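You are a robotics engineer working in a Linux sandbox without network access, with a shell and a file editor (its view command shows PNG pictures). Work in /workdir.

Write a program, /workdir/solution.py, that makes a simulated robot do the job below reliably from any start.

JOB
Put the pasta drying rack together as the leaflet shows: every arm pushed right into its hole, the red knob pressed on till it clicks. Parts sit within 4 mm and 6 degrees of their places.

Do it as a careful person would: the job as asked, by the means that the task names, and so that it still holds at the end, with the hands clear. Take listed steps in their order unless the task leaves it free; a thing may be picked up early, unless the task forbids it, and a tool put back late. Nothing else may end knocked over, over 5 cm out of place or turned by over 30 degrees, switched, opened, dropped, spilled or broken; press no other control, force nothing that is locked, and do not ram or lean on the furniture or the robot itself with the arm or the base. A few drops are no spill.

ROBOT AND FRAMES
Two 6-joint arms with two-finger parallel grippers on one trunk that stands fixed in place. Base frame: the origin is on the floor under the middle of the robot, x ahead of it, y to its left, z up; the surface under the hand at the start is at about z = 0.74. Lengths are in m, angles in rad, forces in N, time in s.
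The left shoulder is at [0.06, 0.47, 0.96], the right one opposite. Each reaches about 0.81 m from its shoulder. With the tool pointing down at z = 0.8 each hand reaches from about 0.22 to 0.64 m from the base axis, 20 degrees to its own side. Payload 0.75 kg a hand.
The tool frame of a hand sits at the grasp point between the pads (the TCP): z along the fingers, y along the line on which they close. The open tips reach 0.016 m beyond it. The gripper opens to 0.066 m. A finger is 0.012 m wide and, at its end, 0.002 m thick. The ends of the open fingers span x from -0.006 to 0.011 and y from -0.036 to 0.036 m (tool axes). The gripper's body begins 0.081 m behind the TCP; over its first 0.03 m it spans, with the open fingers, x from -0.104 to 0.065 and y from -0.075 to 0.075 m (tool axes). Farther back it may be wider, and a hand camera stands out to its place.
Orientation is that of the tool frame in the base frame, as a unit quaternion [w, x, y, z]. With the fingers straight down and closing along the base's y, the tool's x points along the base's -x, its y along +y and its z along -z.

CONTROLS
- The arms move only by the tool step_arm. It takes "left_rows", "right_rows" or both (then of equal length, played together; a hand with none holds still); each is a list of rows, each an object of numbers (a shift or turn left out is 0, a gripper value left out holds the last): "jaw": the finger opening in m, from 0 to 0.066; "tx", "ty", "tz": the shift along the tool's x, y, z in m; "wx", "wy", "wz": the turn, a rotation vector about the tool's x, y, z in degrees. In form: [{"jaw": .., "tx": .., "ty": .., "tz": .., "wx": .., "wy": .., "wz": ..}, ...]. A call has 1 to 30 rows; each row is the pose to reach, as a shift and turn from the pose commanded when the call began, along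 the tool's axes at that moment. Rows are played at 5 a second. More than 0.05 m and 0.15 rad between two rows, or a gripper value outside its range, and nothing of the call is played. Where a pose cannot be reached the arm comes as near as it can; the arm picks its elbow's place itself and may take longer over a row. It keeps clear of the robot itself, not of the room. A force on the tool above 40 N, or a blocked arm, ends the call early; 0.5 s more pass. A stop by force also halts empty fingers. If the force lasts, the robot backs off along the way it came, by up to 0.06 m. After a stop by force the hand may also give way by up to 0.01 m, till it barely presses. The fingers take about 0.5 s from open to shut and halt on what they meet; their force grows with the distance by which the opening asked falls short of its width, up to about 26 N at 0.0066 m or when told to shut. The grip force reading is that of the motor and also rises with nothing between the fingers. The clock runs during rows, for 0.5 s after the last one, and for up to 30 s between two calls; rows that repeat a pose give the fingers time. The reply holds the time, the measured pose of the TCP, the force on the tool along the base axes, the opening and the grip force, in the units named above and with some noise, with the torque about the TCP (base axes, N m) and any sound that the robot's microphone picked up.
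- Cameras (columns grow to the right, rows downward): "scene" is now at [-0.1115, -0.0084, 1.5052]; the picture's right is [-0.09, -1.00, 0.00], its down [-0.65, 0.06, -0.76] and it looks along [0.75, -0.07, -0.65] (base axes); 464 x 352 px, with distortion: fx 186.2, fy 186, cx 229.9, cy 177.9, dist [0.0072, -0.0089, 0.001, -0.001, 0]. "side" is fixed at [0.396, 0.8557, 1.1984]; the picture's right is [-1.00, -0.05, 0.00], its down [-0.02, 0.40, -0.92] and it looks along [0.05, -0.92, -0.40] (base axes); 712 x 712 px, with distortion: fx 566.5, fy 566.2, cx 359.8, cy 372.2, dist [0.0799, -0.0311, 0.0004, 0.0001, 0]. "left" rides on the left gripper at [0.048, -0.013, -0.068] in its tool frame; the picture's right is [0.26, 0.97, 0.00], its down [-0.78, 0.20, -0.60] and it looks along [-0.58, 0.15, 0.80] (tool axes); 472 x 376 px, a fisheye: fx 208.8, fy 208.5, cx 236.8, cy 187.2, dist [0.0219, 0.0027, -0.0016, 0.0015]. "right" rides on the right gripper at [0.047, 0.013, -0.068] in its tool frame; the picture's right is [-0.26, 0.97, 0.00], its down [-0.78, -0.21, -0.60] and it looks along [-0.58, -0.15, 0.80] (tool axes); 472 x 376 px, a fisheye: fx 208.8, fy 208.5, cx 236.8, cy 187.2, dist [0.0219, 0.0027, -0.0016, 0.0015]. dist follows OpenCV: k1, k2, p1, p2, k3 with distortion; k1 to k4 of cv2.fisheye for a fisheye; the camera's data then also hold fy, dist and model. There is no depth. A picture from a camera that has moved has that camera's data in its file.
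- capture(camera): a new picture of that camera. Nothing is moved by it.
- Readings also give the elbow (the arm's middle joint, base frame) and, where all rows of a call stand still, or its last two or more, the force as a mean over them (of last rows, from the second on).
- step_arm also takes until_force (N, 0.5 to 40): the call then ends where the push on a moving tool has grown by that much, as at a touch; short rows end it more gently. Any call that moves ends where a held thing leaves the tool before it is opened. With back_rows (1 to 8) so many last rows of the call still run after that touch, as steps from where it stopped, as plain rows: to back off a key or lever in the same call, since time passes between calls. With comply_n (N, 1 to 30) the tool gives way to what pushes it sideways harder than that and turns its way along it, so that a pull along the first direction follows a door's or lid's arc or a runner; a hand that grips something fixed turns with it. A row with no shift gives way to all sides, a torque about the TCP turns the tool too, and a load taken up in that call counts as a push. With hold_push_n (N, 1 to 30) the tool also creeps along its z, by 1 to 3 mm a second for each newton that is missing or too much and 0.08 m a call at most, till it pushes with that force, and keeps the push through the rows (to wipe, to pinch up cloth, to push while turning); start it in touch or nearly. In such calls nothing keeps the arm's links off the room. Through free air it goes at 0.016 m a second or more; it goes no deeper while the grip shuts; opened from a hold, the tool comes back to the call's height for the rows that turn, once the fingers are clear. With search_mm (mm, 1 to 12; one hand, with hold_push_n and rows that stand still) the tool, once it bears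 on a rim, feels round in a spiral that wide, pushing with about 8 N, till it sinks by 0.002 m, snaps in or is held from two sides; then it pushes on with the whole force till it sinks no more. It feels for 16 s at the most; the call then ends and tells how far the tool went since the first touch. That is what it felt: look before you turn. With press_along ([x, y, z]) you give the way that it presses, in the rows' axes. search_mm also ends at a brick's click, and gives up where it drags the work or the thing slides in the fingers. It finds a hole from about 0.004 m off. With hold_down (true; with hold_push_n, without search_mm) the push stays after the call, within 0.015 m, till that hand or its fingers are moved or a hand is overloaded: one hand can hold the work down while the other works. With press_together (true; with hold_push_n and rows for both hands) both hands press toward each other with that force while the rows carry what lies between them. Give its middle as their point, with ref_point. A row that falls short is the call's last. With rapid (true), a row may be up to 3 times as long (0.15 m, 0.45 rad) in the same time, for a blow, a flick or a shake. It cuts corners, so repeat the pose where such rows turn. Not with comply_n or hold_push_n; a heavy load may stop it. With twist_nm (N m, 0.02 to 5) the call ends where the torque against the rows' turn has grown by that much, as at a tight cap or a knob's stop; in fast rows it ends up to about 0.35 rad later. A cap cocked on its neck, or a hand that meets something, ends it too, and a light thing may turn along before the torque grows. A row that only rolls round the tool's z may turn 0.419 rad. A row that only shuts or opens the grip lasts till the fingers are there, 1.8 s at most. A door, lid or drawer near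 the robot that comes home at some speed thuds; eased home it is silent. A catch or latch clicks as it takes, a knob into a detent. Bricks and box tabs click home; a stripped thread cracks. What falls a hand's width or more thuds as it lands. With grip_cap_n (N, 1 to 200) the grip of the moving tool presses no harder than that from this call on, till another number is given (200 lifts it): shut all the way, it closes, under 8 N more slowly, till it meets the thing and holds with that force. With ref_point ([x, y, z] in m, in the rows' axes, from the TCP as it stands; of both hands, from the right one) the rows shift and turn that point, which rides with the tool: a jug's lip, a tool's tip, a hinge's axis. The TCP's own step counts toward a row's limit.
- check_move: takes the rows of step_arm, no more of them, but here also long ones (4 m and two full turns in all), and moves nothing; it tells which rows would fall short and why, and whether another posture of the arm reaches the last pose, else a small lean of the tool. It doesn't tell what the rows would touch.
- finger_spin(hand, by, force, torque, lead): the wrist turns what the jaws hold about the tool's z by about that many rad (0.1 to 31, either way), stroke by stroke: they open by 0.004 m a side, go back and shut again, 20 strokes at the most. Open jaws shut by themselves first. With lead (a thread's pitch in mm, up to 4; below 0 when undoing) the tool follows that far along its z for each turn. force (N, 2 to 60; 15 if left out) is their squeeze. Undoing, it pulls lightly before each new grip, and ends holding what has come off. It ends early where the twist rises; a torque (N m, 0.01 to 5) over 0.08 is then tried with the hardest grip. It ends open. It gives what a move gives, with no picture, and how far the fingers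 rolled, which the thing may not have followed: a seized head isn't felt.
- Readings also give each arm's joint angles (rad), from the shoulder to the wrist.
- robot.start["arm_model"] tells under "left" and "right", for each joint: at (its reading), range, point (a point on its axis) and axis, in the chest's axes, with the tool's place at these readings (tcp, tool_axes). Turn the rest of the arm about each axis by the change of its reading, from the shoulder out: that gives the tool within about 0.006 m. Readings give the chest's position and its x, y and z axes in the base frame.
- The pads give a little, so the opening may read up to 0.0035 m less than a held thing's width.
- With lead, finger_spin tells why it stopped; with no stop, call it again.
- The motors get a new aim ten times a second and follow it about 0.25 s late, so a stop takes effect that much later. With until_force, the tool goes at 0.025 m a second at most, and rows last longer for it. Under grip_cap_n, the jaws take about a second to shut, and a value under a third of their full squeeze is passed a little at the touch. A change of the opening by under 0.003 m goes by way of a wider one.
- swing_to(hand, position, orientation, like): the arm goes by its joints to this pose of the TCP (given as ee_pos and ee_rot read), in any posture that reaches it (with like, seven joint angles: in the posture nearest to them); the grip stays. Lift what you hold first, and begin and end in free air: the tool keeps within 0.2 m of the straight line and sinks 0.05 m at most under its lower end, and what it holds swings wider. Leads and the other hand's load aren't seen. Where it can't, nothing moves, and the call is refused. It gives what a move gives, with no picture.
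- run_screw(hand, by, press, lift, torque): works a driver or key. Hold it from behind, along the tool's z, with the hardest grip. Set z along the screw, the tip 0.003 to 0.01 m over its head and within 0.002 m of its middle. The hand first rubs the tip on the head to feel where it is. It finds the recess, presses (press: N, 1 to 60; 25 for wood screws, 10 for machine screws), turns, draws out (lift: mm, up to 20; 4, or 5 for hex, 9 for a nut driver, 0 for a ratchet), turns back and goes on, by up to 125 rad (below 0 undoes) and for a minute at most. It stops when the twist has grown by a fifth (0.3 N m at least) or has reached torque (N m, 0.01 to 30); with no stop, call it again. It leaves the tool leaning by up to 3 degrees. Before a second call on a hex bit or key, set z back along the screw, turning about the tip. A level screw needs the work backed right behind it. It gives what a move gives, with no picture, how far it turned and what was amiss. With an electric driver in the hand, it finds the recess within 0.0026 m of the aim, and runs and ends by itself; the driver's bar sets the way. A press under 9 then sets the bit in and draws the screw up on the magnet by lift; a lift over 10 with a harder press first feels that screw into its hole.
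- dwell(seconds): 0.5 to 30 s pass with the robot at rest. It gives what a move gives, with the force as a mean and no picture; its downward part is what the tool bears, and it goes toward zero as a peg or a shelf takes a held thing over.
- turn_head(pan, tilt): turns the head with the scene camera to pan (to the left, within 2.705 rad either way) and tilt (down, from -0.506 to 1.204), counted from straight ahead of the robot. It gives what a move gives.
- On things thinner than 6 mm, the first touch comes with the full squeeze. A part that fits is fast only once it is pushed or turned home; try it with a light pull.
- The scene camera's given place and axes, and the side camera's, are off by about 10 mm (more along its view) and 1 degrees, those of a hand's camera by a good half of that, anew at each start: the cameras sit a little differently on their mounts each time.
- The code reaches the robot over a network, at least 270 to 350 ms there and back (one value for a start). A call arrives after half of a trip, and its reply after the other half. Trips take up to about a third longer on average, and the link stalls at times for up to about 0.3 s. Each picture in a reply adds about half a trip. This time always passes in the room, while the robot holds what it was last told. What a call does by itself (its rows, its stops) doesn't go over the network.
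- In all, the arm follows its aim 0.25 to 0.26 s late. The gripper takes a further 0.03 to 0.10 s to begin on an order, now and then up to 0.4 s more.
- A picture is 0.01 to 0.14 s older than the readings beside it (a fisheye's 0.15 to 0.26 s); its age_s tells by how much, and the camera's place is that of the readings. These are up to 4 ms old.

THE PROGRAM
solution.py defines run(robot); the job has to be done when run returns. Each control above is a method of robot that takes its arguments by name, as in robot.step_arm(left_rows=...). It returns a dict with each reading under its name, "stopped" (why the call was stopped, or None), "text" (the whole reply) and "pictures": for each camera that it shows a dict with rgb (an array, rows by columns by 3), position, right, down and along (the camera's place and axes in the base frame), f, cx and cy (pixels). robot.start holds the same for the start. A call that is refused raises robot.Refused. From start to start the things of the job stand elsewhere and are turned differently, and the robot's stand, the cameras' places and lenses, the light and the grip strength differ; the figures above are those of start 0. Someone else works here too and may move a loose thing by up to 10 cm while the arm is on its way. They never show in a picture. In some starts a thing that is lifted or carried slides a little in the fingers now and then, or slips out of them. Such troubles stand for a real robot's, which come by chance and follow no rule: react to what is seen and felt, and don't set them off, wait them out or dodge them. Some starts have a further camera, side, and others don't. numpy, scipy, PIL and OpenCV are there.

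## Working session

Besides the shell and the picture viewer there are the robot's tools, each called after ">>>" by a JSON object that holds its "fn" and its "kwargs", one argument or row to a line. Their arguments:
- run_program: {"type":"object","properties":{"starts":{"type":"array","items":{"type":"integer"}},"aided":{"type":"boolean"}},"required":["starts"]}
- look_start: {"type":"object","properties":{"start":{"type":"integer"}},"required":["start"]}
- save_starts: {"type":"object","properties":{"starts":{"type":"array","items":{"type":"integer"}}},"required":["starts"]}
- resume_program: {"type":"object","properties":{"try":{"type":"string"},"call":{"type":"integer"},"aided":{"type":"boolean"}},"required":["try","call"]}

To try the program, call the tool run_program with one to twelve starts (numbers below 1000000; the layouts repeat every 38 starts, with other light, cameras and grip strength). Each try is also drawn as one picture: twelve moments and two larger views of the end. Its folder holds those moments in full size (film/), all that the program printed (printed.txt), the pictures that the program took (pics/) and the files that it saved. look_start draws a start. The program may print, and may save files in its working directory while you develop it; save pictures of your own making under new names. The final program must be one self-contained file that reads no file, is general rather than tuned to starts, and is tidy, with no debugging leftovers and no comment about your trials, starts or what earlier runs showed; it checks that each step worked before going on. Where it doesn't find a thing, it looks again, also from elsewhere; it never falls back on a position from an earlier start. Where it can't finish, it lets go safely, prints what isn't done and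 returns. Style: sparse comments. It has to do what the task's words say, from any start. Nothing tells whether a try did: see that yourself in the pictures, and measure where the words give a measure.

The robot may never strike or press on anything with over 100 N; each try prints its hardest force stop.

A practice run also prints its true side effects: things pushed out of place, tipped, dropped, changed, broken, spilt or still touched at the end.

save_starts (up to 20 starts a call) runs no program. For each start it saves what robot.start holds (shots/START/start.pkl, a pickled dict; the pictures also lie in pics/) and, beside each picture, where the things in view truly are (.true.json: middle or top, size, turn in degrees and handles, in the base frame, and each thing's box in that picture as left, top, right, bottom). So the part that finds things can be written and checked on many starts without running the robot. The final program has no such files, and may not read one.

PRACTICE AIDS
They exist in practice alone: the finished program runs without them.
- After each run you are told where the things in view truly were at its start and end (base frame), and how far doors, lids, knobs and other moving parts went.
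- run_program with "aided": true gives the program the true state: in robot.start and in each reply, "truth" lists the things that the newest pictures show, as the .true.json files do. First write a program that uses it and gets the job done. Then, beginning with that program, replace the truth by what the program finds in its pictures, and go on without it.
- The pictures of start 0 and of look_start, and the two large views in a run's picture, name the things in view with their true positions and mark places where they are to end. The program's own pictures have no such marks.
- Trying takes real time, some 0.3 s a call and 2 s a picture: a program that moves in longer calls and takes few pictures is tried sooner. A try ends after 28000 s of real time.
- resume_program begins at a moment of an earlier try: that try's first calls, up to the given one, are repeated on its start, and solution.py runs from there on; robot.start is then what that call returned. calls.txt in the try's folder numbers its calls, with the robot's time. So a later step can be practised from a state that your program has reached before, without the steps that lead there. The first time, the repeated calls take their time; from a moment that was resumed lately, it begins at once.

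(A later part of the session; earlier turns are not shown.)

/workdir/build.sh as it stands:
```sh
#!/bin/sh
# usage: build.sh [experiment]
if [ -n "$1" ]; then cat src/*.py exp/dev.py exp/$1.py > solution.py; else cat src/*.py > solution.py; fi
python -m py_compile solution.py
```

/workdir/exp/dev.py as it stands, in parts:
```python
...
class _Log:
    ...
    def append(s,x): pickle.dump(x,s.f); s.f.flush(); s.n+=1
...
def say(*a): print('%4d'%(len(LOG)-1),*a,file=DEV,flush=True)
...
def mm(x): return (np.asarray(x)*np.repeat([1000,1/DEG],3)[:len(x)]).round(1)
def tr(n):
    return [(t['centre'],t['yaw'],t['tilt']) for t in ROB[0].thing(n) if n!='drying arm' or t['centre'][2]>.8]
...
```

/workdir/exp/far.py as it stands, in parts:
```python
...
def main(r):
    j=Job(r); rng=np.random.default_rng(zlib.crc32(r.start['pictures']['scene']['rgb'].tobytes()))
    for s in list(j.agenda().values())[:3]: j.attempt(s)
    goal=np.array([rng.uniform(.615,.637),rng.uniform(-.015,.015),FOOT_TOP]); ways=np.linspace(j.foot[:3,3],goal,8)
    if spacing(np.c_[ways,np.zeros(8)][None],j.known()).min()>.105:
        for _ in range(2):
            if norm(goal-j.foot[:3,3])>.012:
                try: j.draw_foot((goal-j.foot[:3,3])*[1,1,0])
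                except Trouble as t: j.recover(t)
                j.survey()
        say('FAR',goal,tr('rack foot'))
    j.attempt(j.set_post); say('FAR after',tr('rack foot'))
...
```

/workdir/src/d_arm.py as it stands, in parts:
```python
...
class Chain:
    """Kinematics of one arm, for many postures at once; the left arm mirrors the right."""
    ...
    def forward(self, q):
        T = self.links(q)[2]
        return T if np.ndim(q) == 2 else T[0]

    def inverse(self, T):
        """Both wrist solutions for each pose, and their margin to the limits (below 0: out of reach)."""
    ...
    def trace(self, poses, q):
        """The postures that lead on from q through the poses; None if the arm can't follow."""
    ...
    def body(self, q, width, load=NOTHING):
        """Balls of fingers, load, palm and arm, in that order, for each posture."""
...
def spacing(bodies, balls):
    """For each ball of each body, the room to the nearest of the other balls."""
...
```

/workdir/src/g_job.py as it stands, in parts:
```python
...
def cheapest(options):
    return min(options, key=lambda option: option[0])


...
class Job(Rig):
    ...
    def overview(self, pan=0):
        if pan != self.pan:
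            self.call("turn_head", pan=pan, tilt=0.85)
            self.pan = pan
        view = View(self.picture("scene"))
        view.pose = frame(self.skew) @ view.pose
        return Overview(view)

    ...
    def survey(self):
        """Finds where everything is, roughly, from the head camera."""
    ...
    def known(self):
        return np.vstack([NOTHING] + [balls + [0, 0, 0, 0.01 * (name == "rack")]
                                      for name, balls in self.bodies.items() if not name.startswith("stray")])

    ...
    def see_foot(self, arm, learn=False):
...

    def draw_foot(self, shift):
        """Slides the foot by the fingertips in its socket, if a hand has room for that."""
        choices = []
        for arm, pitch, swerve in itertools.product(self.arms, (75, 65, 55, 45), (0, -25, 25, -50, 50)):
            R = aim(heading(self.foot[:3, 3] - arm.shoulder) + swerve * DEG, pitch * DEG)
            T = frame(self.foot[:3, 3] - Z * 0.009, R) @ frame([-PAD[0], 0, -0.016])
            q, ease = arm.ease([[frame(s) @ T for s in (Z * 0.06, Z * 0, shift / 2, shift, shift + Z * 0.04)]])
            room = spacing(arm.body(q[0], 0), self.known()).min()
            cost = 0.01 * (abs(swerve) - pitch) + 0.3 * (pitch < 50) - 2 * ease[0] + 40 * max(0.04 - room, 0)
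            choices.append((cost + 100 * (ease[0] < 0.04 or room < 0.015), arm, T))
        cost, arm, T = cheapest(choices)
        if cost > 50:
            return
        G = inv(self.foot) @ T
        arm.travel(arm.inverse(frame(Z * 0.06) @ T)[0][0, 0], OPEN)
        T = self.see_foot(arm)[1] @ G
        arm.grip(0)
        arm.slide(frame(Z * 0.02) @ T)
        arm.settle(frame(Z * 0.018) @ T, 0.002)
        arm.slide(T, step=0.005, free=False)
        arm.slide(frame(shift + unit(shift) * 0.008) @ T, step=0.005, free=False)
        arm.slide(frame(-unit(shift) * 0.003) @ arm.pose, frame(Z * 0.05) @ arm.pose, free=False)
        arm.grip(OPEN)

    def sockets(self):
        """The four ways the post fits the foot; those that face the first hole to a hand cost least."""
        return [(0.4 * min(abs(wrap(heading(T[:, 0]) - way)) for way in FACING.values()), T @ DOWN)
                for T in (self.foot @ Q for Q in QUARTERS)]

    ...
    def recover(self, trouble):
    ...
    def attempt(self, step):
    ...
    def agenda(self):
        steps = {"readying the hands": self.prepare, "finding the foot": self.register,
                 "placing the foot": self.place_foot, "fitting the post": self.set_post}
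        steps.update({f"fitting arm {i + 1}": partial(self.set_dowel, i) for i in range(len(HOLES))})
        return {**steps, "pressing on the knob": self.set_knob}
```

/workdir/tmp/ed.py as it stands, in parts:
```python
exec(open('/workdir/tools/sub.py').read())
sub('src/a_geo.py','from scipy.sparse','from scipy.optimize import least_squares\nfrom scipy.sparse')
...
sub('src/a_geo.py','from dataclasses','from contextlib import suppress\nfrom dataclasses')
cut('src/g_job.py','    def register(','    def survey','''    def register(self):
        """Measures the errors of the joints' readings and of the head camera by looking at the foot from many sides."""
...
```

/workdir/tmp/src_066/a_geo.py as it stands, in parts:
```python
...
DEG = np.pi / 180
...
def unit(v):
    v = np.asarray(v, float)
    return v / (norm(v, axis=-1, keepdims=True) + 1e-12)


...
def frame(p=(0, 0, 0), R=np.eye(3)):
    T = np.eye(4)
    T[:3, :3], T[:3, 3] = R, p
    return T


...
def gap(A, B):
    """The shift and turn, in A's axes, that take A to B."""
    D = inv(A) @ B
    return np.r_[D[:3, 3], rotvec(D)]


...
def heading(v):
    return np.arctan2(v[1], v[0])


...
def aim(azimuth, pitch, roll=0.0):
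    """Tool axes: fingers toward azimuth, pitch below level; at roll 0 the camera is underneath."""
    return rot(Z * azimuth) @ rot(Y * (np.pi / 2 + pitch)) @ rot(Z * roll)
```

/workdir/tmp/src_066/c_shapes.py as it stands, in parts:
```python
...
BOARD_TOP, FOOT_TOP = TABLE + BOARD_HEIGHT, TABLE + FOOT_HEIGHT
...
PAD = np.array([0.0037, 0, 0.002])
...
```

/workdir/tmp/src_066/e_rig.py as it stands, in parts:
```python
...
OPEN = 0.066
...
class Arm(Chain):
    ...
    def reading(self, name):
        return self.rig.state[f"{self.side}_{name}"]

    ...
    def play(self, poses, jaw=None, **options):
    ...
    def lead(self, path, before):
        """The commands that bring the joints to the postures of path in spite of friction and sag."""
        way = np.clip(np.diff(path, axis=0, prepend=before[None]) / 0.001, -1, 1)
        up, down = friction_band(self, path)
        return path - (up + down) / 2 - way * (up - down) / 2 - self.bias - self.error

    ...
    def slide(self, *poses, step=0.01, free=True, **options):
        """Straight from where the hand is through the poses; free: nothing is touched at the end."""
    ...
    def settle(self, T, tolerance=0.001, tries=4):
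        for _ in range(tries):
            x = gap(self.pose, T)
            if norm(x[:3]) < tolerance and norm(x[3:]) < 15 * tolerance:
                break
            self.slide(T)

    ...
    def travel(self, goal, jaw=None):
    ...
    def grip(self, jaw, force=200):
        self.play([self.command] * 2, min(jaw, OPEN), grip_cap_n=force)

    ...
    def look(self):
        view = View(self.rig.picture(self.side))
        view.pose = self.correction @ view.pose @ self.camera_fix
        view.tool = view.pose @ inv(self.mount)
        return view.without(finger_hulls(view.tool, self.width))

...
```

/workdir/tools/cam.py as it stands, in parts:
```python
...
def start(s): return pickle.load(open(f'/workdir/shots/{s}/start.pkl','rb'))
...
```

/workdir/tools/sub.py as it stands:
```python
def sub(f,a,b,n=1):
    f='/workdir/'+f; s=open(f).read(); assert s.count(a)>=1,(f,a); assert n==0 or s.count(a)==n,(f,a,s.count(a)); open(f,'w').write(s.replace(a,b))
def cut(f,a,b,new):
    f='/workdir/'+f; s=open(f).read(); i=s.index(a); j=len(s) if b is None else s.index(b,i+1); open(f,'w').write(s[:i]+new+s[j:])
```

```bash
cd /workdir && cat tools/dv.py | head -30; cat > tmp/r9.py <<'EOF'
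exec(open('/workdir/tools/dv.py').read())
arms=[Chain('right'),Chain('left')]
for y in (0,0.04,0.08):
 for x in (0.56,0.58,0.6,0.61,0.62,0.63,0.64,0.66,0.68):
  foot=np.array([x,y,FOOT_TOP]); full=np.array([0.47-x,-y,0]); out=[]
  for pitch in (75,65,55,48,42):
    best=(-9,0,0)
    for arm,swerve,share in itertools.product(arms,(0,-25,25,-50,50),(1,.5,.3)):
        shift=full*share
        R = aim(heading(foot - arm.shoulder) + swerve * DEG, pitch * DEG)
        T = frame(foot - Z * 0.009, R) @ frame([-PAD[0], 0, -0.016])
        q, ease = arm.ease([[frame(s) @ T for s in (Z * 0.06, Z * 0, shift / 2, shift, shift + Z * 0.04)]])
        if ease[0]>0.04: best=max(best,(share,ease[0],swerve))
    out.append('%d: %4.1f %.2f %3d'%(pitch,*best))
  print(x,y,' | '.join(out))
EOF
python3 tmp/r9.py
```

```text
import sys,glob,pickle,json,time
sys.path.insert(0,'/workdir/tools')
for f in sorted(glob.glob('/workdir/src/[a-y]_*.py')): exec(compile(open(f).read(),f,'exec'))
np.set_printoptions(precision=4, suppress=True, linewidth=170)
import cam
def q2R(q): return Rotation.from_quat([q[1],q[2],q[3],q[0]]).as_matrix()
def tool(o,h): return frame(o[h+'_ee_pos'],q2R(o[h+'_ee_rot']))
def load(run):
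    f=open((glob.glob(f'/workdir/runs/{run}/log.pkl')+glob.glob(f'/workdir/runs/{run}*/log.pkl'))[0],'rb'); L=[]
    while True:
        try: x=pickle.load(f)
        except Exception: return L
        if isinstance(x,list): return x
        L.append(x)
def shots(L,c):
    last=None
    for i,l in enumerate(L):
        n,o=l[0],l[2]
        if 'left_ee_pos' in o: last=o
        if n=='capture' and c in o['pictures']: yield i,o['pictures'][c],last,o.get('truth')
def draw(v,items,sc=2,gamma=1):
    im=cv2.resize((255*(v.rgb[...,::-1]/255)**gamma*(0.7+0.3*v.free[...,None])).astype(np.uint8),None,fx=sc,fy=sc,interpolation=cv2.INTER_CUBIC)
    for (shape,T),c in zip(items,[(255,0,0),(0,255,0),(255,255,0),(255,0,255),(0,0,255)]*9):
        for u in v.project(apply(T,shape(v.eye(T))[:,:3])): cv2.circle(im,tuple(int(a) for a in np.clip((u+0.5)*sc,-1e4,1e4)),1,c,-1)
    return im
def crop(im,c,half,sc):
    c=np.clip((np.array(c)+.5)*sc,0,[im.shape[1],im.shape[0]]).astype(int); return cv2.copyMakeBorder(im,half,half,half,half,0)[c[1]:c[1]+2*half,c[0]:c[0]+2*half]
def sheet(ims,cols,out='/workdir/tmp/a.png',labels=None):
    h=max(i.shape[0] for i in ims); w=max(i.shape[1] for i in ims); S=np.zeros(((len(ims)+cols-1)//cols*h,cols*w,3),np.uint8)
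    for k,im in enumerate(ims):
0.56 0 75: -9.0 0.00   0 | 65: -9.0 0.00   0 | 55:  1.0 0.17   0 | 48:  1.0 0.15  25 | 42:  1.0 0.18  25
0.58 0 75: -9.0 0.00   0 | 65: -9.0 0.00   0 | 55:  1.0 0.09   0 | 48:  1.0 0.09  25 | 42:  1.0 0.12  25
0.6 0 75: -9.0 0.00   0 | 65: -9.0 0.00   0 | 55: -9.0 0.00   0 | 48:  0.5 0.09   0 | 42:  1.0 0.05  25
0.61 0 75: -9.0 0.00   0 | 65: -9.0 0.00   0 | 55: -9.0 0.00   0 | 48:  0.5 0.05   0 | 42: -9.0 0.00   0
0.62 0 75: -9.0 0.00   0 | 65: -9.0 0.00   0 | 55: -9.0 0.00   0 | 48: -9.0 0.00   0 | 42: -9.0 0.00   0
0.63 0 75: -9.0 0.00   0 | 65: -9.0 0.00   0 | 55: -9.0 0.00   0 | 48: -9.0 0.00   0 | 42: -9.0 0.00   0
0.64 0 75: -9.0 0.00   0 | 65: -9.0 0.00   0 | 55: -9.0 0.00   0 | 48: -9.0 0.00   0 | 42: -9.0 0.00   0
0.66 0 75: -9.0 0.00   0 | 65: -9.0 0.00   0 | 55: -9.0 0.00   0 | 48: -9.0 0.00   0 | 42: -9.0 0.00   0
0.68 0 75: -9.0 0.00   0 | 65: -9.0 0.00   0 | 55: -9.0 0.00   0 | 48: -9.0 0.00   0 | 42: -9.0 0.00   0
0.56 0.04 75: -9.0 0.00   0 | 65:  1.0 0.17   0 | 55:  1.0 0.22  25 | 48:  1.0 0.25  25 | 42:  1.0 0.26  25
0.58 0.04 75: -9.0 0.00   0 | 65:  1.0 0.09   0 | 55:  1.0 0.20   0 | 48:  1.0 0.20  25 | 42:  1.0 0.22  25
0.6 0.04 75: -9.0 0.00   0 | 65: -9.0 0.00   0 | 55:  1.0 0.15   0 | 48:  1.0 0.14  25 | 42:  1.0 0.16  25
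0.61 0.04 75: -9.0 0.00   0 | 65: -9.0 0.00   0 | 55:  1.0 0.11   0 | 48:  1.0 0.10  25 | 42:  1.0 0.13  25
0.62 0.04 75: -9.0 0.00   0 | 65: -9.0 0.00   0 | 55:  1.0 0.06   0 | 48:  1.0 0.06   0 | 42:  1.0 0.10  25
0.63 0.04 75: -9.0 0.00   0 | 65: -9.0 0.00   0 | 55: -9.0 0.00   0 | 48:  1.0 0.07   0 | 42:  1.0 0.06  25
0.64 0.04 75: -9.0 0.00   0 | 65: -9.0 0.00   0 | 55: -9.0 0.00   0 | 48:  1.0 0.06   0 | 42: -9.0 0.00   0
0.66 0.04 75: -9.0 0.00   0 | 65: -9.0 0.00   0 | 55: -9.0 0.00   0 | 48: -9.0 0.00   0 | 42: -9.0 0.00   0
0.68 0.04 75: -9.0 0.00   0 | 65: -9.0 0.00   0 | 55: -9.0 0.00   0 | 48: -9.0 0.00   0 | 42: -9.0 0.00   0
0.56 0.08 75:  1.0 0.12   0 | 65:  1.0 0.28   0 | 55:  1.0 0.30  25 | 48:  1.0 0.29  25 | 42:  1.0 0.27  25
0.58 0.08 75: -9.0 0.00   0 | 65:  1.0 0.22   0 | 55:  1.0 0.26  25 | 48:  1.0 0.28  25 | 42:  1.0 0.28  25
0.6 0.08 75: -9.0 0.00   0 | 65:  1.0 0.14   0 | 55:  1.0 0.23   0 | 48:  1.0 0.23  25 | 42:  1.0 0.24  25
0.61 0.08 75: -9.0 0.00   0 | 65:  1.0 0.09   0 | 55:  1.0 0.22   0 | 48:  1.0 0.20  25 | 42:  1.0 0.22  25
0.62 0.08 75: -9.0 0.00   0 | 65: -9.0 0.00   0 | 55:  1.0 0.18   0 | 48:  1.0 0.17  25 | 42:  1.0 0.19  25
0.63 0.08 75: -9.0 0.00   0 | 65: -9.0 0.00   0 | 55:  1.0 0.15   0 | 48:  1.0 0.14  25 | 42:  1.0 0.16  25
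0.64 0.08 75: -9.0 0.00   0 | 65: -9.0 0.00   0 | 55:  1.0 0.11   0 | 48:  1.0 0.10  25 | 42:  1.0 0.13  25
0.66 0.08 75: -9.0 0.00   0 | 65: -9.0 0.00   0 | 55: -9.0 0.00   0 | 48:  1.0 0.10   0 | 42:  1.0 0.05  25
0.68 0.08 75: -9.0 0.00   0 | 65: -9.0 0.00   0 | 55: -9.0 0.00   0 | 48: -9.0 0.00   0 | 42: -9.0 0.00   0
```

```bash
cd /workdir && ls; ls runs 2>/dev/null | tail -30; grep -h "MOVED rack foot" */0[4-7]*/dev.txt 2>/dev/null | head -50
```

```text
__pycache__
build.sh
exp
pics
runs
shots
solution.py
src
start0
tmp
tools
066_start1009
066_start1010
066_start1011
066_start1012
067_start1007
068_start1007
069_start1007
070_start1007
071_start1013
071_start1014
071_start1015
071_start1016
071_start1017
071_start1018
071_start1019
071_start1020
071_start1021
071_start1022
071_start1023
071_start1024
072_start1025
072_start1026
072_start1027
072_start1028
072_start1029
072_start1030
072_start1031
072_start1032
072_start1033
072_start1034
  52 MOVED rack foot [ 0.599 -0.067  0.753] [ 0.467 -0.031  0.753] 0
 724 MOVED rack foot [ 0.455 -0.073  0.753] [ 0.444 -0.09   0.753] 0
  52 MOVED rack foot [0.388 0.034 0.753] [0.438 0.007 0.753] 0
  56 MOVED rack foot [0.547 0.104 0.753] [0.456 0.005 0.753] 0
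  50 MOVED rack foot [ 0.555 -0.079  0.753] [ 0.459 -0.013  0.753] 0
 673 MOVED rack foot [ 0.483 -0.027  0.753] [ 0.492 -0.054  0.753] 0
  51 MOVED rack foot [0.511 0.115 0.753] [0.385 0.071 0.753] 0
  50 MOVED rack foot [0.442 0.156 0.753] [0.45  0.03  0.753] 0
  49 MOVED rack foot [0.473 0.133 0.753] [0.464 0.018 0.753] 0
  53 MOVED rack foot [0.558 0.087 0.753] [0.473 0.071 0.753] 0
  54 MOVED rack foot [ 0.38  -0.052  0.753] [ 0.43  -0.017  0.753] 0
  50 MOVED rack foot [0.468 0.079 0.753] [0.454 0.018 0.753] 0
 320 MOVED rack foot [0.455 0.025 0.753] [0.464 0.043 0.753] 0
  53 MOVED rack foot [ 0.521 -0.049  0.753] [ 0.473 -0.001  0.753] 0
  53 MOVED rack foot [ 0.393 -0.024  0.753] [ 0.459 -0.016  0.753] 0
  50 MOVED rack foot [0.485 0.095 0.753] [0.434 0.036 0.753] 0
  54 MOVED rack foot [0.571 0.067 0.753] [0.494 0.003 0.753] 0
  60 MOVED rack foot [0.488 0.038 0.753] [0.465 0.025 0.753] 0
  52 MOVED rack foot [0.407 0.098 0.753] [0.449 0.044 0.753] 0
  53 MOVED rack foot [0.369 0.049 0.753] [ 0.327 -0.02   0.753] 0
 152 MOVED rack foot [ 0.352 -0.019  0.753] [0.373 0.    0.753] 0
 326 MOVED rack foot [ 0.415 -0.011  0.753] [ 0.441 -0.013  0.753] 0
  51 MOVED rack foot [ 0.411 -0.084  0.753] [ 0.465 -0.018  0.753] 0
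 170 MOVED rack foot [ 0.465 -0.018  0.753] [ 0.468 -0.038  0.753] 0
  51 MOVED rack foot [0.49  0.041 0.753] [0.455 0.005 0.753] 0
  55 MOVED rack foot [ 0.502 -0.023  0.753] [ 0.475 -0.008  0.753] 0
  42 MOVED rack foot [ 0.415 -0.066  0.753] [ 0.377 -0.117  0.753] 0
1718 MOVED rack foot [ 0.428 -0.076  0.753] [ 0.44  -0.059  0.753] 0
2017 MOVED rack foot [ 0.441 -0.053  0.753] [ 0.422 -0.03   0.753] 0
  52 MOVED rack foot [ 0.599 -0.067  0.753] [ 0.477 -0.017  0.753] 0
 270 MOVED rack foot [0.45  0.023 0.753] [0.47  0.028 0.753] 0
  53 MOVED rack foot [0.369 0.049 0.753] [0.463 0.007 0.753] 0
 111 MOVED rack foot [0.463 0.007 0.753] [ 0.461 -0.015  0.753] 0
 198 MOVED rack foot [0.462 0.003 0.753] [ 0.463 -0.017  0.753] 0
 219 MOVED rack foot [ 0.463 -0.017  0.753] [0.46  0.004 0.753] 0
 282 MOVED rack foot [ 0.469 -0.015  0.753] [0.464 0.005 0.753] 0
  52 MOVED rack foot [ 0.415 -0.066  0.753] [ 0.462 -0.01   0.753] 0
  52 MOVED rack foot [ 0.599 -0.067  0.753] [ 0.479 -0.019  0.753] 0
 120 MOVED rack foot [ 0.479 -0.019  0.753] [ 0.459 -0.043  0.753] 0
 182 MOVED rack foot [ 0.468 -0.039  0.753] [ 0.443 -0.026  0.753] 0
 204 MOVED rack foot [ 0.443 -0.026  0.753] [ 0.465 -0.038  0.753] 0
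 225 MOVED rack foot [ 0.465 -0.038  0.753] [ 0.442 -0.029  0.753] 0
 228 MOVED rack foot [0.473 0.048 0.753] [0.458 0.033 0.753] 0
 292 MOVED rack foot [0.462 0.034 0.753] [0.48  0.045 0.753] 0
  50 MOVED rack foot [0.442 0.156 0.753] [0.459 0.029 0.753] 0
  52 MOVED rack foot [ 0.415 -0.066  0.753] [ 0.464 -0.005  0.753] 0
 276 MOVED rack foot [0.439 0.007 0.753] [0.45  0.026 0.753] 0
  52 MOVED rack foot [ 0.599 -0.067  0.753] [ 0.477 -0.028  0.753] 0
  49 MOVED rack foot [0.442 0.156 0.753] [0.459 0.029 0.753] 0
  52 MOVED rack foot [ 0.415 -0.066  0.753] [ 0.462 -0.01   0.753] 0
```

```bash
cd /workdir && cat > tmp/r9.py <<'EOF'
exec(open('/workdir/tools/dv.py').read())
arms=[Chain('right'),Chain('left')]
print(FOOT_TOP,PAD)
tip=frame([-PAD[0], 0, -0.016])
for y in (0,0.04):
 for x in (0.56,0.58,0.6,0.61,0.62,0.63,0.64,0.65,0.66):
  foot=np.array([x,y,FOOT_TOP]); shift=np.array([0.47-x,-y,0]); out=[]
  for pitch in (75,65,55,48,42,39):
    best=(-9,0,0)
    for arm,swerve,fast in itertools.product(arms,(0,-25,25,-50,50),(1,2)):
        way=heading(foot - arm.shoulder) + swerve * DEG
        track=[frame(foot - Z * 0.009+shift*t, aim(way,(pitch+max(65-pitch,0)*min(fast*t,1))*DEG)) @ tip for t in np.linspace(0,1,9)]
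        q, ease = arm.ease([[frame(Z*.06)@track[0]]+track+[frame(Z*.04)@track[-1]]])
        B=arm.body(q[0],0); low=(B[1,16:,2]-B[1,16:,3]).min()
        best=max(best,(round(ease[0],2),swerve,fast,low))
    out.append('%d: %.2f %3d %d %.3f'%(pitch,*best))
  print(x,y,' | '.join(out))
EOF
python3 tmp/r9.py
```

```text
0.766 [0.0037 0.     0.002 ]
0.56 0 75: -0.19   0 2 0.822 | 65: -0.00   0 2 0.808 | 55: 0.17   0 2 0.792 | 48: 0.16   0 2 0.779 | 42: 0.18  25 1 0.768 | 39: 0.18  25 1 0.763
0.58 0 75: -0.28   0 2 0.822 | 65: -0.16  25 2 0.808 | 55: 0.09   0 2 0.792 | 48: 0.16   0 2 0.779 | 42: 0.12  25 2 0.768 | 39: 0.13  25 2 0.763
0.6 0 75: -0.37   0 2 0.822 | 65: -0.16   0 2 0.808 | 55: -0.01   0 2 0.792 | 48: 0.09   0 2 0.779 | 42: 0.09   0 2 0.768 | 39: 0.06  25 2 0.763
0.61 0 75: -0.41   0 2 0.822 | 65: -0.19   0 2 0.808 | 55: -0.10   0 2 0.792 | 48: 0.05   0 2 0.779 | 42: 0.10   0 2 0.768 | 39: 0.03   0 2 0.763
0.62 0 75: -0.46   0 2 0.821 | 65: -0.24   0 2 0.808 | 55: -0.19  25 2 0.792 | 48: 0.00   0 2 0.779 | 42: 0.07   0 2 0.768 | 39: 0.06   0 2 0.763
0.63 0 75: -0.50   0 2 0.821 | 65: -0.28   0 2 0.808 | 55: -0.19  25 2 0.793 | 48: -0.06   0 2 0.779 | 42: 0.02   0 2 0.768 | 39: 0.04   0 2 0.763
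0.64 0 75: -0.55   0 2 0.821 | 65: -0.33   0 2 0.808 | 55: -0.19   0 2 0.792 | 48: -0.21  25 2 0.780 | 42: -0.03   0 2 0.768 | 39: 0.00   0 2 0.763
0.65 0 75: -0.60   0 2 0.821 | 65: -0.38   0 2 0.808 | 55: -0.19   0 2 0.793 | 48: -0.21  25 2 0.781 | 42: -0.09   0 2 0.768 | 39: -0.05   0 2 0.763
0.66 0 75: -0.64   0 2 0.821 | 65: -0.42   0 2 0.808 | 55: -0.22   0 2 0.793 | 48: -0.21  25 2 0.781 | 42: -0.24  25 2 0.770 | 39: -0.12   0 2 0.763
0.56 0.04 75: -0.14  25 2 0.822 | 65: 0.17   0 2 0.808 | 55: 0.27   0 1 0.792 | 48: 0.25  25 1 0.779 | 42: 0.26  25 1 0.768 | 39: 0.26  25 1 0.763
0.58 0.04 75: -0.14   0 2 0.822 | 65: 0.09   0 2 0.808 | 55: 0.22   0 2 0.792 | 48: 0.20  25 1 0.779 | 42: 0.22  25 1 0.768 | 39: 0.22  25 1 0.763
0.6 0.04 75: -0.21   0 2 0.822 | 65: -0.05   0 2 0.808 | 55: 0.15   0 2 0.792 | 48: 0.18   0 2 0.779 | 42: 0.16  25 1 0.768 | 39: 0.17  25 1 0.763
0.61 0.04 75: -0.26   0 2 0.822 | 65: -0.16  25 2 0.808 | 55: 0.11   0 2 0.792 | 48: 0.17   0 2 0.779 | 42: 0.13  25 1 0.768 | 39: 0.14  25 1 0.763
0.62 0.04 75: -0.31   0 2 0.822 | 65: -0.16  25 2 0.808 | 55: 0.06   0 2 0.792 | 48: 0.14   0 2 0.779 | 42: 0.10  25 1 0.768 | 39: 0.10  25 1 0.763
0.63 0.04 75: -0.35   0 2 0.822 | 65: -0.16   0 2 0.808 | 55: 0.01   0 2 0.792 | 48: 0.10   0 2 0.779 | 42: 0.08   0 2 0.768 | 39: 0.07  25 1 0.763
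0.64 0.04 75: -0.40   0 2 0.822 | 65: -0.18   0 2 0.808 | 55: -0.07   0 2 0.792 | 48: 0.06   0 2 0.779 | 42: 0.11   0 2 0.768 | 39: 0.03  25 2 0.763
0.65 0.04 75: -0.45   0 2 0.821 | 65: -0.23   0 2 0.808 | 55: -0.19  25 2 0.792 | 48: 0.01   0 2 0.779 | 42: 0.07   0 2 0.768 | 39: 0.06   0 2 0.763
0.66 0.04 75: -0.50   0 2 0.821 | 65: -0.28   0 2 0.808 | 55: -0.19  25 2 0.793 | 48: -0.06   0 2 0.779 | 42: 0.03   0 2 0.768 | 39: 0.05   0 2 0.763
```

```bash
cd /workdir && cp -r src tmp/src_072 && cat > exp/rub.py <<'EOF'
# does the foot follow fingertips that press on its top?
def main(r):
    j=Job(r)
    for s in list(j.agenda().values())[:2]: j.attempt(s)
    for sink,sign in ((0.012,1),(0.025,-1),(0.025,1)):
        j.survey()
        arm=min(j.arms,key=lambda a:norm(j.foot[:3,3]-a.shoulder))
        way=unit((j.foot[:3,3]-arm.shoulder)*[1,1,0])
        T=frame(j.foot[:3,3]-way*0.06,aim(heading(way),55*DEG))@frame([-PAD[0],0,-0.016]); G=inv(j.foot)@T
        arm.travel(arm.inverse(frame(Z*0.06)@T)[0][0,0],OPEN)
        T=j.see_foot(arm)[1]@G; a=tr('rack foot')
        arm.grip(0); arm.slide(frame(Z*0.02)@T)
        shift=-way*0.04*sign
        arm.slide(frame(-Z*sink)@T,step=0.005,free=False); say('force',arm.reading('wrist_force'),mm(gap(T,arm.pose)))
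        arm.look()
        line=[frame(shift*t-Z*sink)@T for t in np.linspace(0.1,1,10)]
        path=arm.trace(line,arm.q); arm.play(arm.forward(arm.lead(path,path[0])))
        say('force',arm.reading('wrist_force'),mm(gap(T,arm.pose)))
        arm.look()
        arm.slide(frame(Z*0.05)@arm.pose,free=False); arm.grip(OPEN); arm.look()
        say('RUB',sink,shift,a,tr('rack foot'))
EOF
./build.sh rub
```

```text
(no output)
```

>>> {"fn": "run_program", "kwargs": {
  "starts": [1035,1036],
  "aided": true
}}

```text
start 1035: the program ran to its end; ended at 141 s after 86 calls; force stops 0; side effects: none; picture: runs/073_start1035/film.png
truly, at the start (base frame, m): rack foot middle [0.558, 0.087, 0.753], turned 136.0 degrees; rack post middle [0.444, 0.302, 0.862], turned -50.0 degrees; drying arm middle [0.349, 0.43, 0.77], turned -90.0 degrees; drying arm middle [0.363, -0.166, 0.77], turned -92.0 degrees; drying arm middle [0.397, 0.43, 0.77], turned -90.0 degrees; drying arm middle [0.411, -0.167, 0.77], turned -92.0 degrees; drying arm middle [0.445, 0.43, 0.77], turned -90.0 degrees; drying arm middle [0.459, -0.169, 0.77], turned -92.0 degrees; drying arm middle [0.493, 0.43, 0.77], turned -90.0 degrees; drying arm middle [0.507, -0.17, 0.77], turned -92.0 degrees; top knob middle [0.636, -0.175, 0.773], turned -118.0 degrees; drying board middle [0.475, 0.43, 0.756], turned -90.0 degrees; drying board middle [0.487, -0.169, 0.754], turned -92.0 degrees
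truly, at the end (base frame, m): rack foot middle [0.573, 0.075, 0.753], turned 136.0 degrees; rack post middle [0.444, 0.302, 0.862], turned -50.0 degrees; drying arm middle [0.349, 0.43, 0.77], turned -90.0 degrees; drying arm middle [0.363, -0.166, 0.77], turned -92.0 degrees; drying arm middle [0.397, 0.43, 0.77], turned -90.0 degrees; drying arm middle [0.411, -0.167, 0.77], turned -92.0 degrees; drying arm middle [0.445, 0.43, 0.77], turned -90.0 degrees; drying arm middle [0.459, -0.169, 0.77], turned -92.0 degrees; drying arm middle [0.493, 0.43, 0.77], turned -90.0 degrees; drying arm middle [0.507, -0.17, 0.77], turned -92.0 degrees; top knob middle [0.636, -0.175, 0.773], turned -118.0 degrees; drying board middle [0.487, -0.169, 0.754], turned -92.0 degrees; drying board middle [0.475, 0.43, 0.756], turned -90.0 degrees; pasta rack leaflet middle [0.853, 0.153, 0.873], turned -88.0 degrees

start 1036: the program ran to its end; ended at 103 s after 62 calls; force stops 1, the hardest at 40 N; side effects: none; picture: runs/073_start1036/film.png
truly, at the start (base frame, m): rack foot middle [0.38, -0.052, 0.753], turned 130.0 degrees; rack post middle [0.602, 0.087, 0.862], turned -59.0 degrees; drying arm middle [0.285, 0.266, 0.77], turned -93.0 degrees; drying arm middle [0.279, -0.284, 0.77], turned -101.0 degrees; drying arm middle [0.333, 0.263, 0.77], turned -93.0 degrees; drying arm middle [0.326, -0.294, 0.77], turned -101.0 degrees; drying arm middle [0.381, 0.26, 0.77], turned -93.0 degrees; drying arm middle [0.373, -0.303, 0.77], turned -101.0 degrees; drying arm middle [0.429, 0.258, 0.77], turned -93.0 degrees; drying arm middle [0.42, -0.312, 0.77], turned -101.0 degrees; top knob middle [0.517, -0.327, 0.773], turned -56.0 degrees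; drying board middle [0.411, 0.259, 0.756], turned -93.0 degrees; drying board middle [0.401, -0.308, 0.754], turned -101.0 degrees
truly, at the end (base frame, m): rack foot middle [0.385, -0.045, 0.753], turned 131.0 degrees; rack post middle [0.602, 0.087, 0.862], turned -59.0 degrees; drying arm middle [0.285, 0.266, 0.77], turned -93.0 degrees; drying arm middle [0.279, -0.284, 0.77], turned -101.0 degrees; drying arm middle [0.333, 0.263, 0.77], turned -93.0 degrees; drying arm middle [0.326, -0.294, 0.77], turned -101.0 degrees; drying arm middle [0.381, 0.26, 0.77], turned -93.0 degrees; drying arm middle [0.373, -0.303, 0.77], turned -101.0 degrees; drying arm middle [0.429, 0.258, 0.77], turned -93.0 degrees; drying arm middle [0.42, -0.312, 0.77], turned -101.0 degrees; top knob middle [0.517, -0.327, 0.773], turned -56.0 degrees; drying board middle [0.401, -0.308, 0.754], turned -101.0 degrees; drying board middle [0.411, 0.259, 0.756], turned -93.0 degrees
CRASH Trouble('the right arm was stopped: stopped in row 9 (right hand): the force on the tool passed its limit at 40 N (the readings are from after the stop); the commanded pose is now the measured one')
```

```bash
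cd /workdir && grep -hE "force|RUB|NOTE" runs/073_start103[56]/dev.txt | cut -c1-260
```

```text
  46 force [-12.3, 9.6, 21.1] [-10.3   0.4   0.8  -0.1  -2.3  -0.3]
  48 force [8.3, -3.4, -3.4] [ 29.1  -2.  -19.   -0.3  -1.4   0.1]
  52 RUB 0.012 [-0.0318  0.0243  0.    ] [([0.558, 0.087, 0.753], 136.0, 0)] [([0.552, 0.092, 0.753], 136.0, 0)]
  63 force [-15.4, 12.1, 30.4] [-14.6   1.2   4.1  -0.3  -3.4  -0.2]
  65 force [-16.1, 13.9, 24.9] [-46.3   2.2  26.1  -0.   -3.4  -0.2]
  69 RUB 0.025 [ 0.0317 -0.0244 -0.    ] [([0.552, 0.092, 0.753], 136.0, 0)] [([0.579, 0.07, 0.753], 136.0, 0)]
  80 force [-16.2, 11.9, 27.5] [-14.5   1.1   3.5  -0.4  -3.7  -0. ]
  82 force [11.7, -3.7, 5.1] [ 14.7  -0.5 -17.1  -0.4  -4.5   0.3]
  86 RUB 0.025 [-0.0318  0.0243  0.    ] [([0.579, 0.07, 0.753], 136.0, 0)] [([0.573, 0.075, 0.753], 136.0, 0)]
  45 NOTE step_arm ["right hand out of reach, approached as far as the arm can: row 5 (row 5: the arm can't take that pose from this posture; short by 0.007 m and 0.017 rad)"]
  46 force [-7.8, -14.1, 25.4] [-4.   1.3 -3.7 -1.  -0.6 -0.5]
  48 force [4.6, 8.3, -7.8] [ 34.3  -3.5 -18.9  -0.2  -0.3  -0.3]
  50 NOTE step_arm ["right hand out of reach, approached as far as the arm can: row 6 (row 6: the arm can't take that pose from this posture; short by 0.006 m and 0.0 rad)"]
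  52 RUB 0.012 [-0.0248 -0.0314  0.    ] [([0.38, -0.052, 0.753], 130.0, 0)] [([0.378, -0.055, 0.753], 130.0, 0)]
  61 NOTE step_arm ['stopped in row 9 (right hand): the force on the tool passed its limit at 40 N (the readings are from after the stop); the commanded pose is now the measured one']
    arm.slide(frame(-Z*sink)@T,step=0.005,free=False); say('force',arm.reading('wrist_force'),mm(gap(T,arm.pose)))
<run_path>.Trouble: the right arm was stopped: stopped in row 9 (right hand): the force on the tool passed its limit at 40 N (the readings are from after the stop); the commanded pose is now the measured one
```

```bash
cd /workdir && python3 - <<'EOF'
exec(open('tools/sub.py').read())
f='src/g_job.py'
s=open(f).read()
a=s.index('    def draw_foot(self, shift):'); b=s.index('    def sockets(self):')
new='''    def draw_foot(self, shift):
        """Slides the foot by the fingertips in its socket, if a hand has room for that."""
        choices, socket = [], self.foot[:3, 3] - Z * 0.009
        for arm, pitch, swerve in itertools.product(self.arms, (75, 65, 55, 48, 42), (0, -25, 25, -50, 50)):
            # Fingers that reach far steepen on the way back, so that the wrist stays bent.
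            way, pitches = heading(socket - arm.shoulder) + swerve * DEG, np.linspace(pitch, max(pitch, 65), 5) * DEG
            track = [frame(socket + (shift + unit(shift) * 0.008) * t, aim(way, pitches[min(k, 4)]))
                     @ frame([-PAD[0], 0, -0.016]) for k, t in enumerate(np.linspace(0, 1, 9))]
            q, ease = arm.ease([[frame(Z * 0.06) @ track[0], *track, frame(Z * 0.05) @ track[-1]]])
            room = spacing(arm.body(q[0], 0), self.known()).min()
            cost = 0.01 * (abs(swerve) - pitch) + 0.3 * (pitch < 50) - 2 * ease[0] + 40 * max(0.04 - room, 0)
            choices.append((cost + 100 * (ease[0] < 0.03 or room < 0.015), arm, q[0, 0], inv(self.foot) @ track))
        cost, arm, q, track = cheapest(choices)
        if cost > 50:
            return
        arm.travel(q, OPEN)
        track = self.see_foot(arm)[1] @ track
        arm.grip(0)
        arm.slide(frame(Z * 0.02) @ track[0])
        arm.settle(frame(Z * 0.018) @ track[0], 0.002)
        arm.slide(track[0], step=0.005, free=False)
        arm.slide(*track[1:], step=0.006, free=False)
        arm.slide(frame(-unit(shift) * 0.003) @ arm.pose, frame(Z * 0.05) @ arm.pose, free=False)
        arm.grip(OPEN)

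'''
open(f,'w').write(s[:a]+new+s[b:])
EOF
python3 - <<'EOF'
import re
s=open('/workdir/exp/far.py').read()
s=s[:s.index("    j.survey()\n    if tr('top knob')")]
s=s.replace('rng.uniform(.615,.637)','rng.uniform(.605,.63)')
s+="    j.attempt(j.stand_clear); j.overview(); say('FINAL',tr('rack foot'),tr('rack post'))\n"
open('/workdir/exp/far2.py','w').write(s); print(s)
EOF
grep -h "FAR" runs/072_*/dev.txt
```

```text
# post only, then lay the knob down in a random stance, then set it; the click is ignored on some starts
import zlib
def main(r):
    j=Job(r); rng=np.random.default_rng(zlib.crc32(r.start['pictures']['scene']['rgb'].tobytes()))
    for s in list(j.agenda().values())[:3]: j.attempt(s)
    goal=np.array([rng.uniform(.605,.63),rng.uniform(-.015,.015),FOOT_TOP]); ways=np.linspace(j.foot[:3,3],goal,8)
    if spacing(np.c_[ways,np.zeros(8)][None],j.known()).min()>.105:
        for _ in range(2):
            if norm(goal-j.foot[:3,3])>.012:
                try: j.draw_foot((goal-j.foot[:3,3])*[1,1,0])
                except Trouble as t: j.recover(t)
                j.survey()
        say('FAR',goal,tr('rack foot'))
    j.attempt(j.set_post); say('FAR after',tr('rack foot'))
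    j.attempt(j.stand_clear); j.overview(); say('FINAL',tr('rack foot'),tr('rack post'))

  79 FAR [0.6176 0.0111 0.766 ] [([0.599, 0.001, 0.753], 145.0, 0)]
 145 FAR after [([0.599, 0.001, 0.753], 145.0, 0)]
  41 FAR [ 0.6309 -0.0101  0.766 ] [([0.412, 0.001, 0.753], 110.0, 0)]
  90 FAR after [([0.412, 0.001, 0.753], 110.0, 0)]
  54 FAR [0.6223 0.0097 0.766 ] [([0.481, -0.022, 0.753], 27.0, 0)]
  93 FAR after [([0.481, -0.022, 0.753], 27.0, 0)]
  94 FAR after [([0.443, 0.005, 0.753], -105.0, 0)]
  61 FAR [0.636  0.0001 0.766 ] [([0.479, 0.012, 0.753], 1.0, 0)]
 103 FAR after [([0.479, 0.012, 0.753], 1.0, 0)]
  76 FAR after [([0.451, 0.028, 0.753], -68.0, 0)]
  91 FAR after [([0.471, -0.013, 0.753], -137.0, 0)]
 105 FAR after [([0.458, 0.031, 0.753], 179.0, 0)]
  52 FAR [0.6212 0.0014 0.766 ] [([0.459, 0.033, 0.753], 103.0, 0)]
  91 FAR after [([0.459, 0.033, 0.753], 103.0, 0)]
  90 FAR after [([0.463, 0.013, 0.753], -95.0, 0)]
```

```bash
cd /workdir && cat > exp/far2.py <<'EOF'
# stage the foot far off, then set the post
import zlib
def shove(j,shift):
    choices, socket = [], j.foot[:3, 3] - Z * 0.009
    for arm, p0, swerve in itertools.product(j.arms, (75,65,55), (0, -25, 25)):
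        way = heading(socket + shift - arm.shoulder) + swerve * DEG
        pitches=np.r_[[p0]*4,np.linspace(p0,42,5)]*DEG
        track = [frame(socket + (shift + unit(shift) * 0.008) * t, aim(way, pitches[k])) @ frame([-PAD[0], 0, -0.016]) for k, t in enumerate(np.linspace(0, 1, 9))]
        q, ease = arm.ease([[frame(Z * 0.06) @ track[0], *track, frame(Z * 0.05) @ track[-1]]])
        room = spacing(arm.body(q[0], 0), j.known()).min()
        choices.append((0.01*abs(swerve)-2*ease[0]+100*(ease[0]<0.005 or room<0.012), arm, q[0, 0], inv(j.foot) @ track))
    cost, arm, q, track = cheapest(choices)
    if cost > 50: say('no shove'); return
    arm.travel(q, OPEN)
    track = j.see_foot(arm)[1] @ track
    arm.grip(0)
    arm.slide(frame(Z * 0.02) @ track[0])
    arm.settle(frame(Z * 0.018) @ track[0], 0.002)
    arm.slide(track[0], step=0.005, free=False)
    arm.slide(*track[1:], step=0.006, free=False)
    arm.slide(frame(-unit(shift) * 0.003) @ arm.pose, frame(Z * 0.05) @ arm.pose, free=False)
    arm.grip(OPEN)
def main(r):
    j=Job(r); rng=np.random.default_rng(zlib.crc32(r.start['pictures']['scene']['rgb'].tobytes()))
    for s in list(j.agenda().values())[:3]: j.attempt(s)
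    goal=np.array([rng.uniform(.605,.62),rng.uniform(-.01,.01),FOOT_TOP]); ways=np.linspace(j.foot[:3,3],goal,8)
    if spacing(np.c_[ways,np.zeros(8)][None],j.known()).min()>.1:
        for _ in range(2):
            if norm(goal-j.foot[:3,3])>.012:
                try: shove(j,(goal-j.foot[:3,3])*[1,1,0])
                except Trouble as t: j.recover(t)
                j.survey()
        say('FAR',goal,tr('rack foot'))
    j.attempt(j.place_foot); say('FAR after',tr('rack foot'))
    j.attempt(j.stand_clear)
EOF
./build.sh far2; for k in 1025 1026 1027 1029 1033; do echo $((k%38)) $((k+38)); done
```

```text
37 1063
0 1064
1 1065
3 1067
7 1071
```

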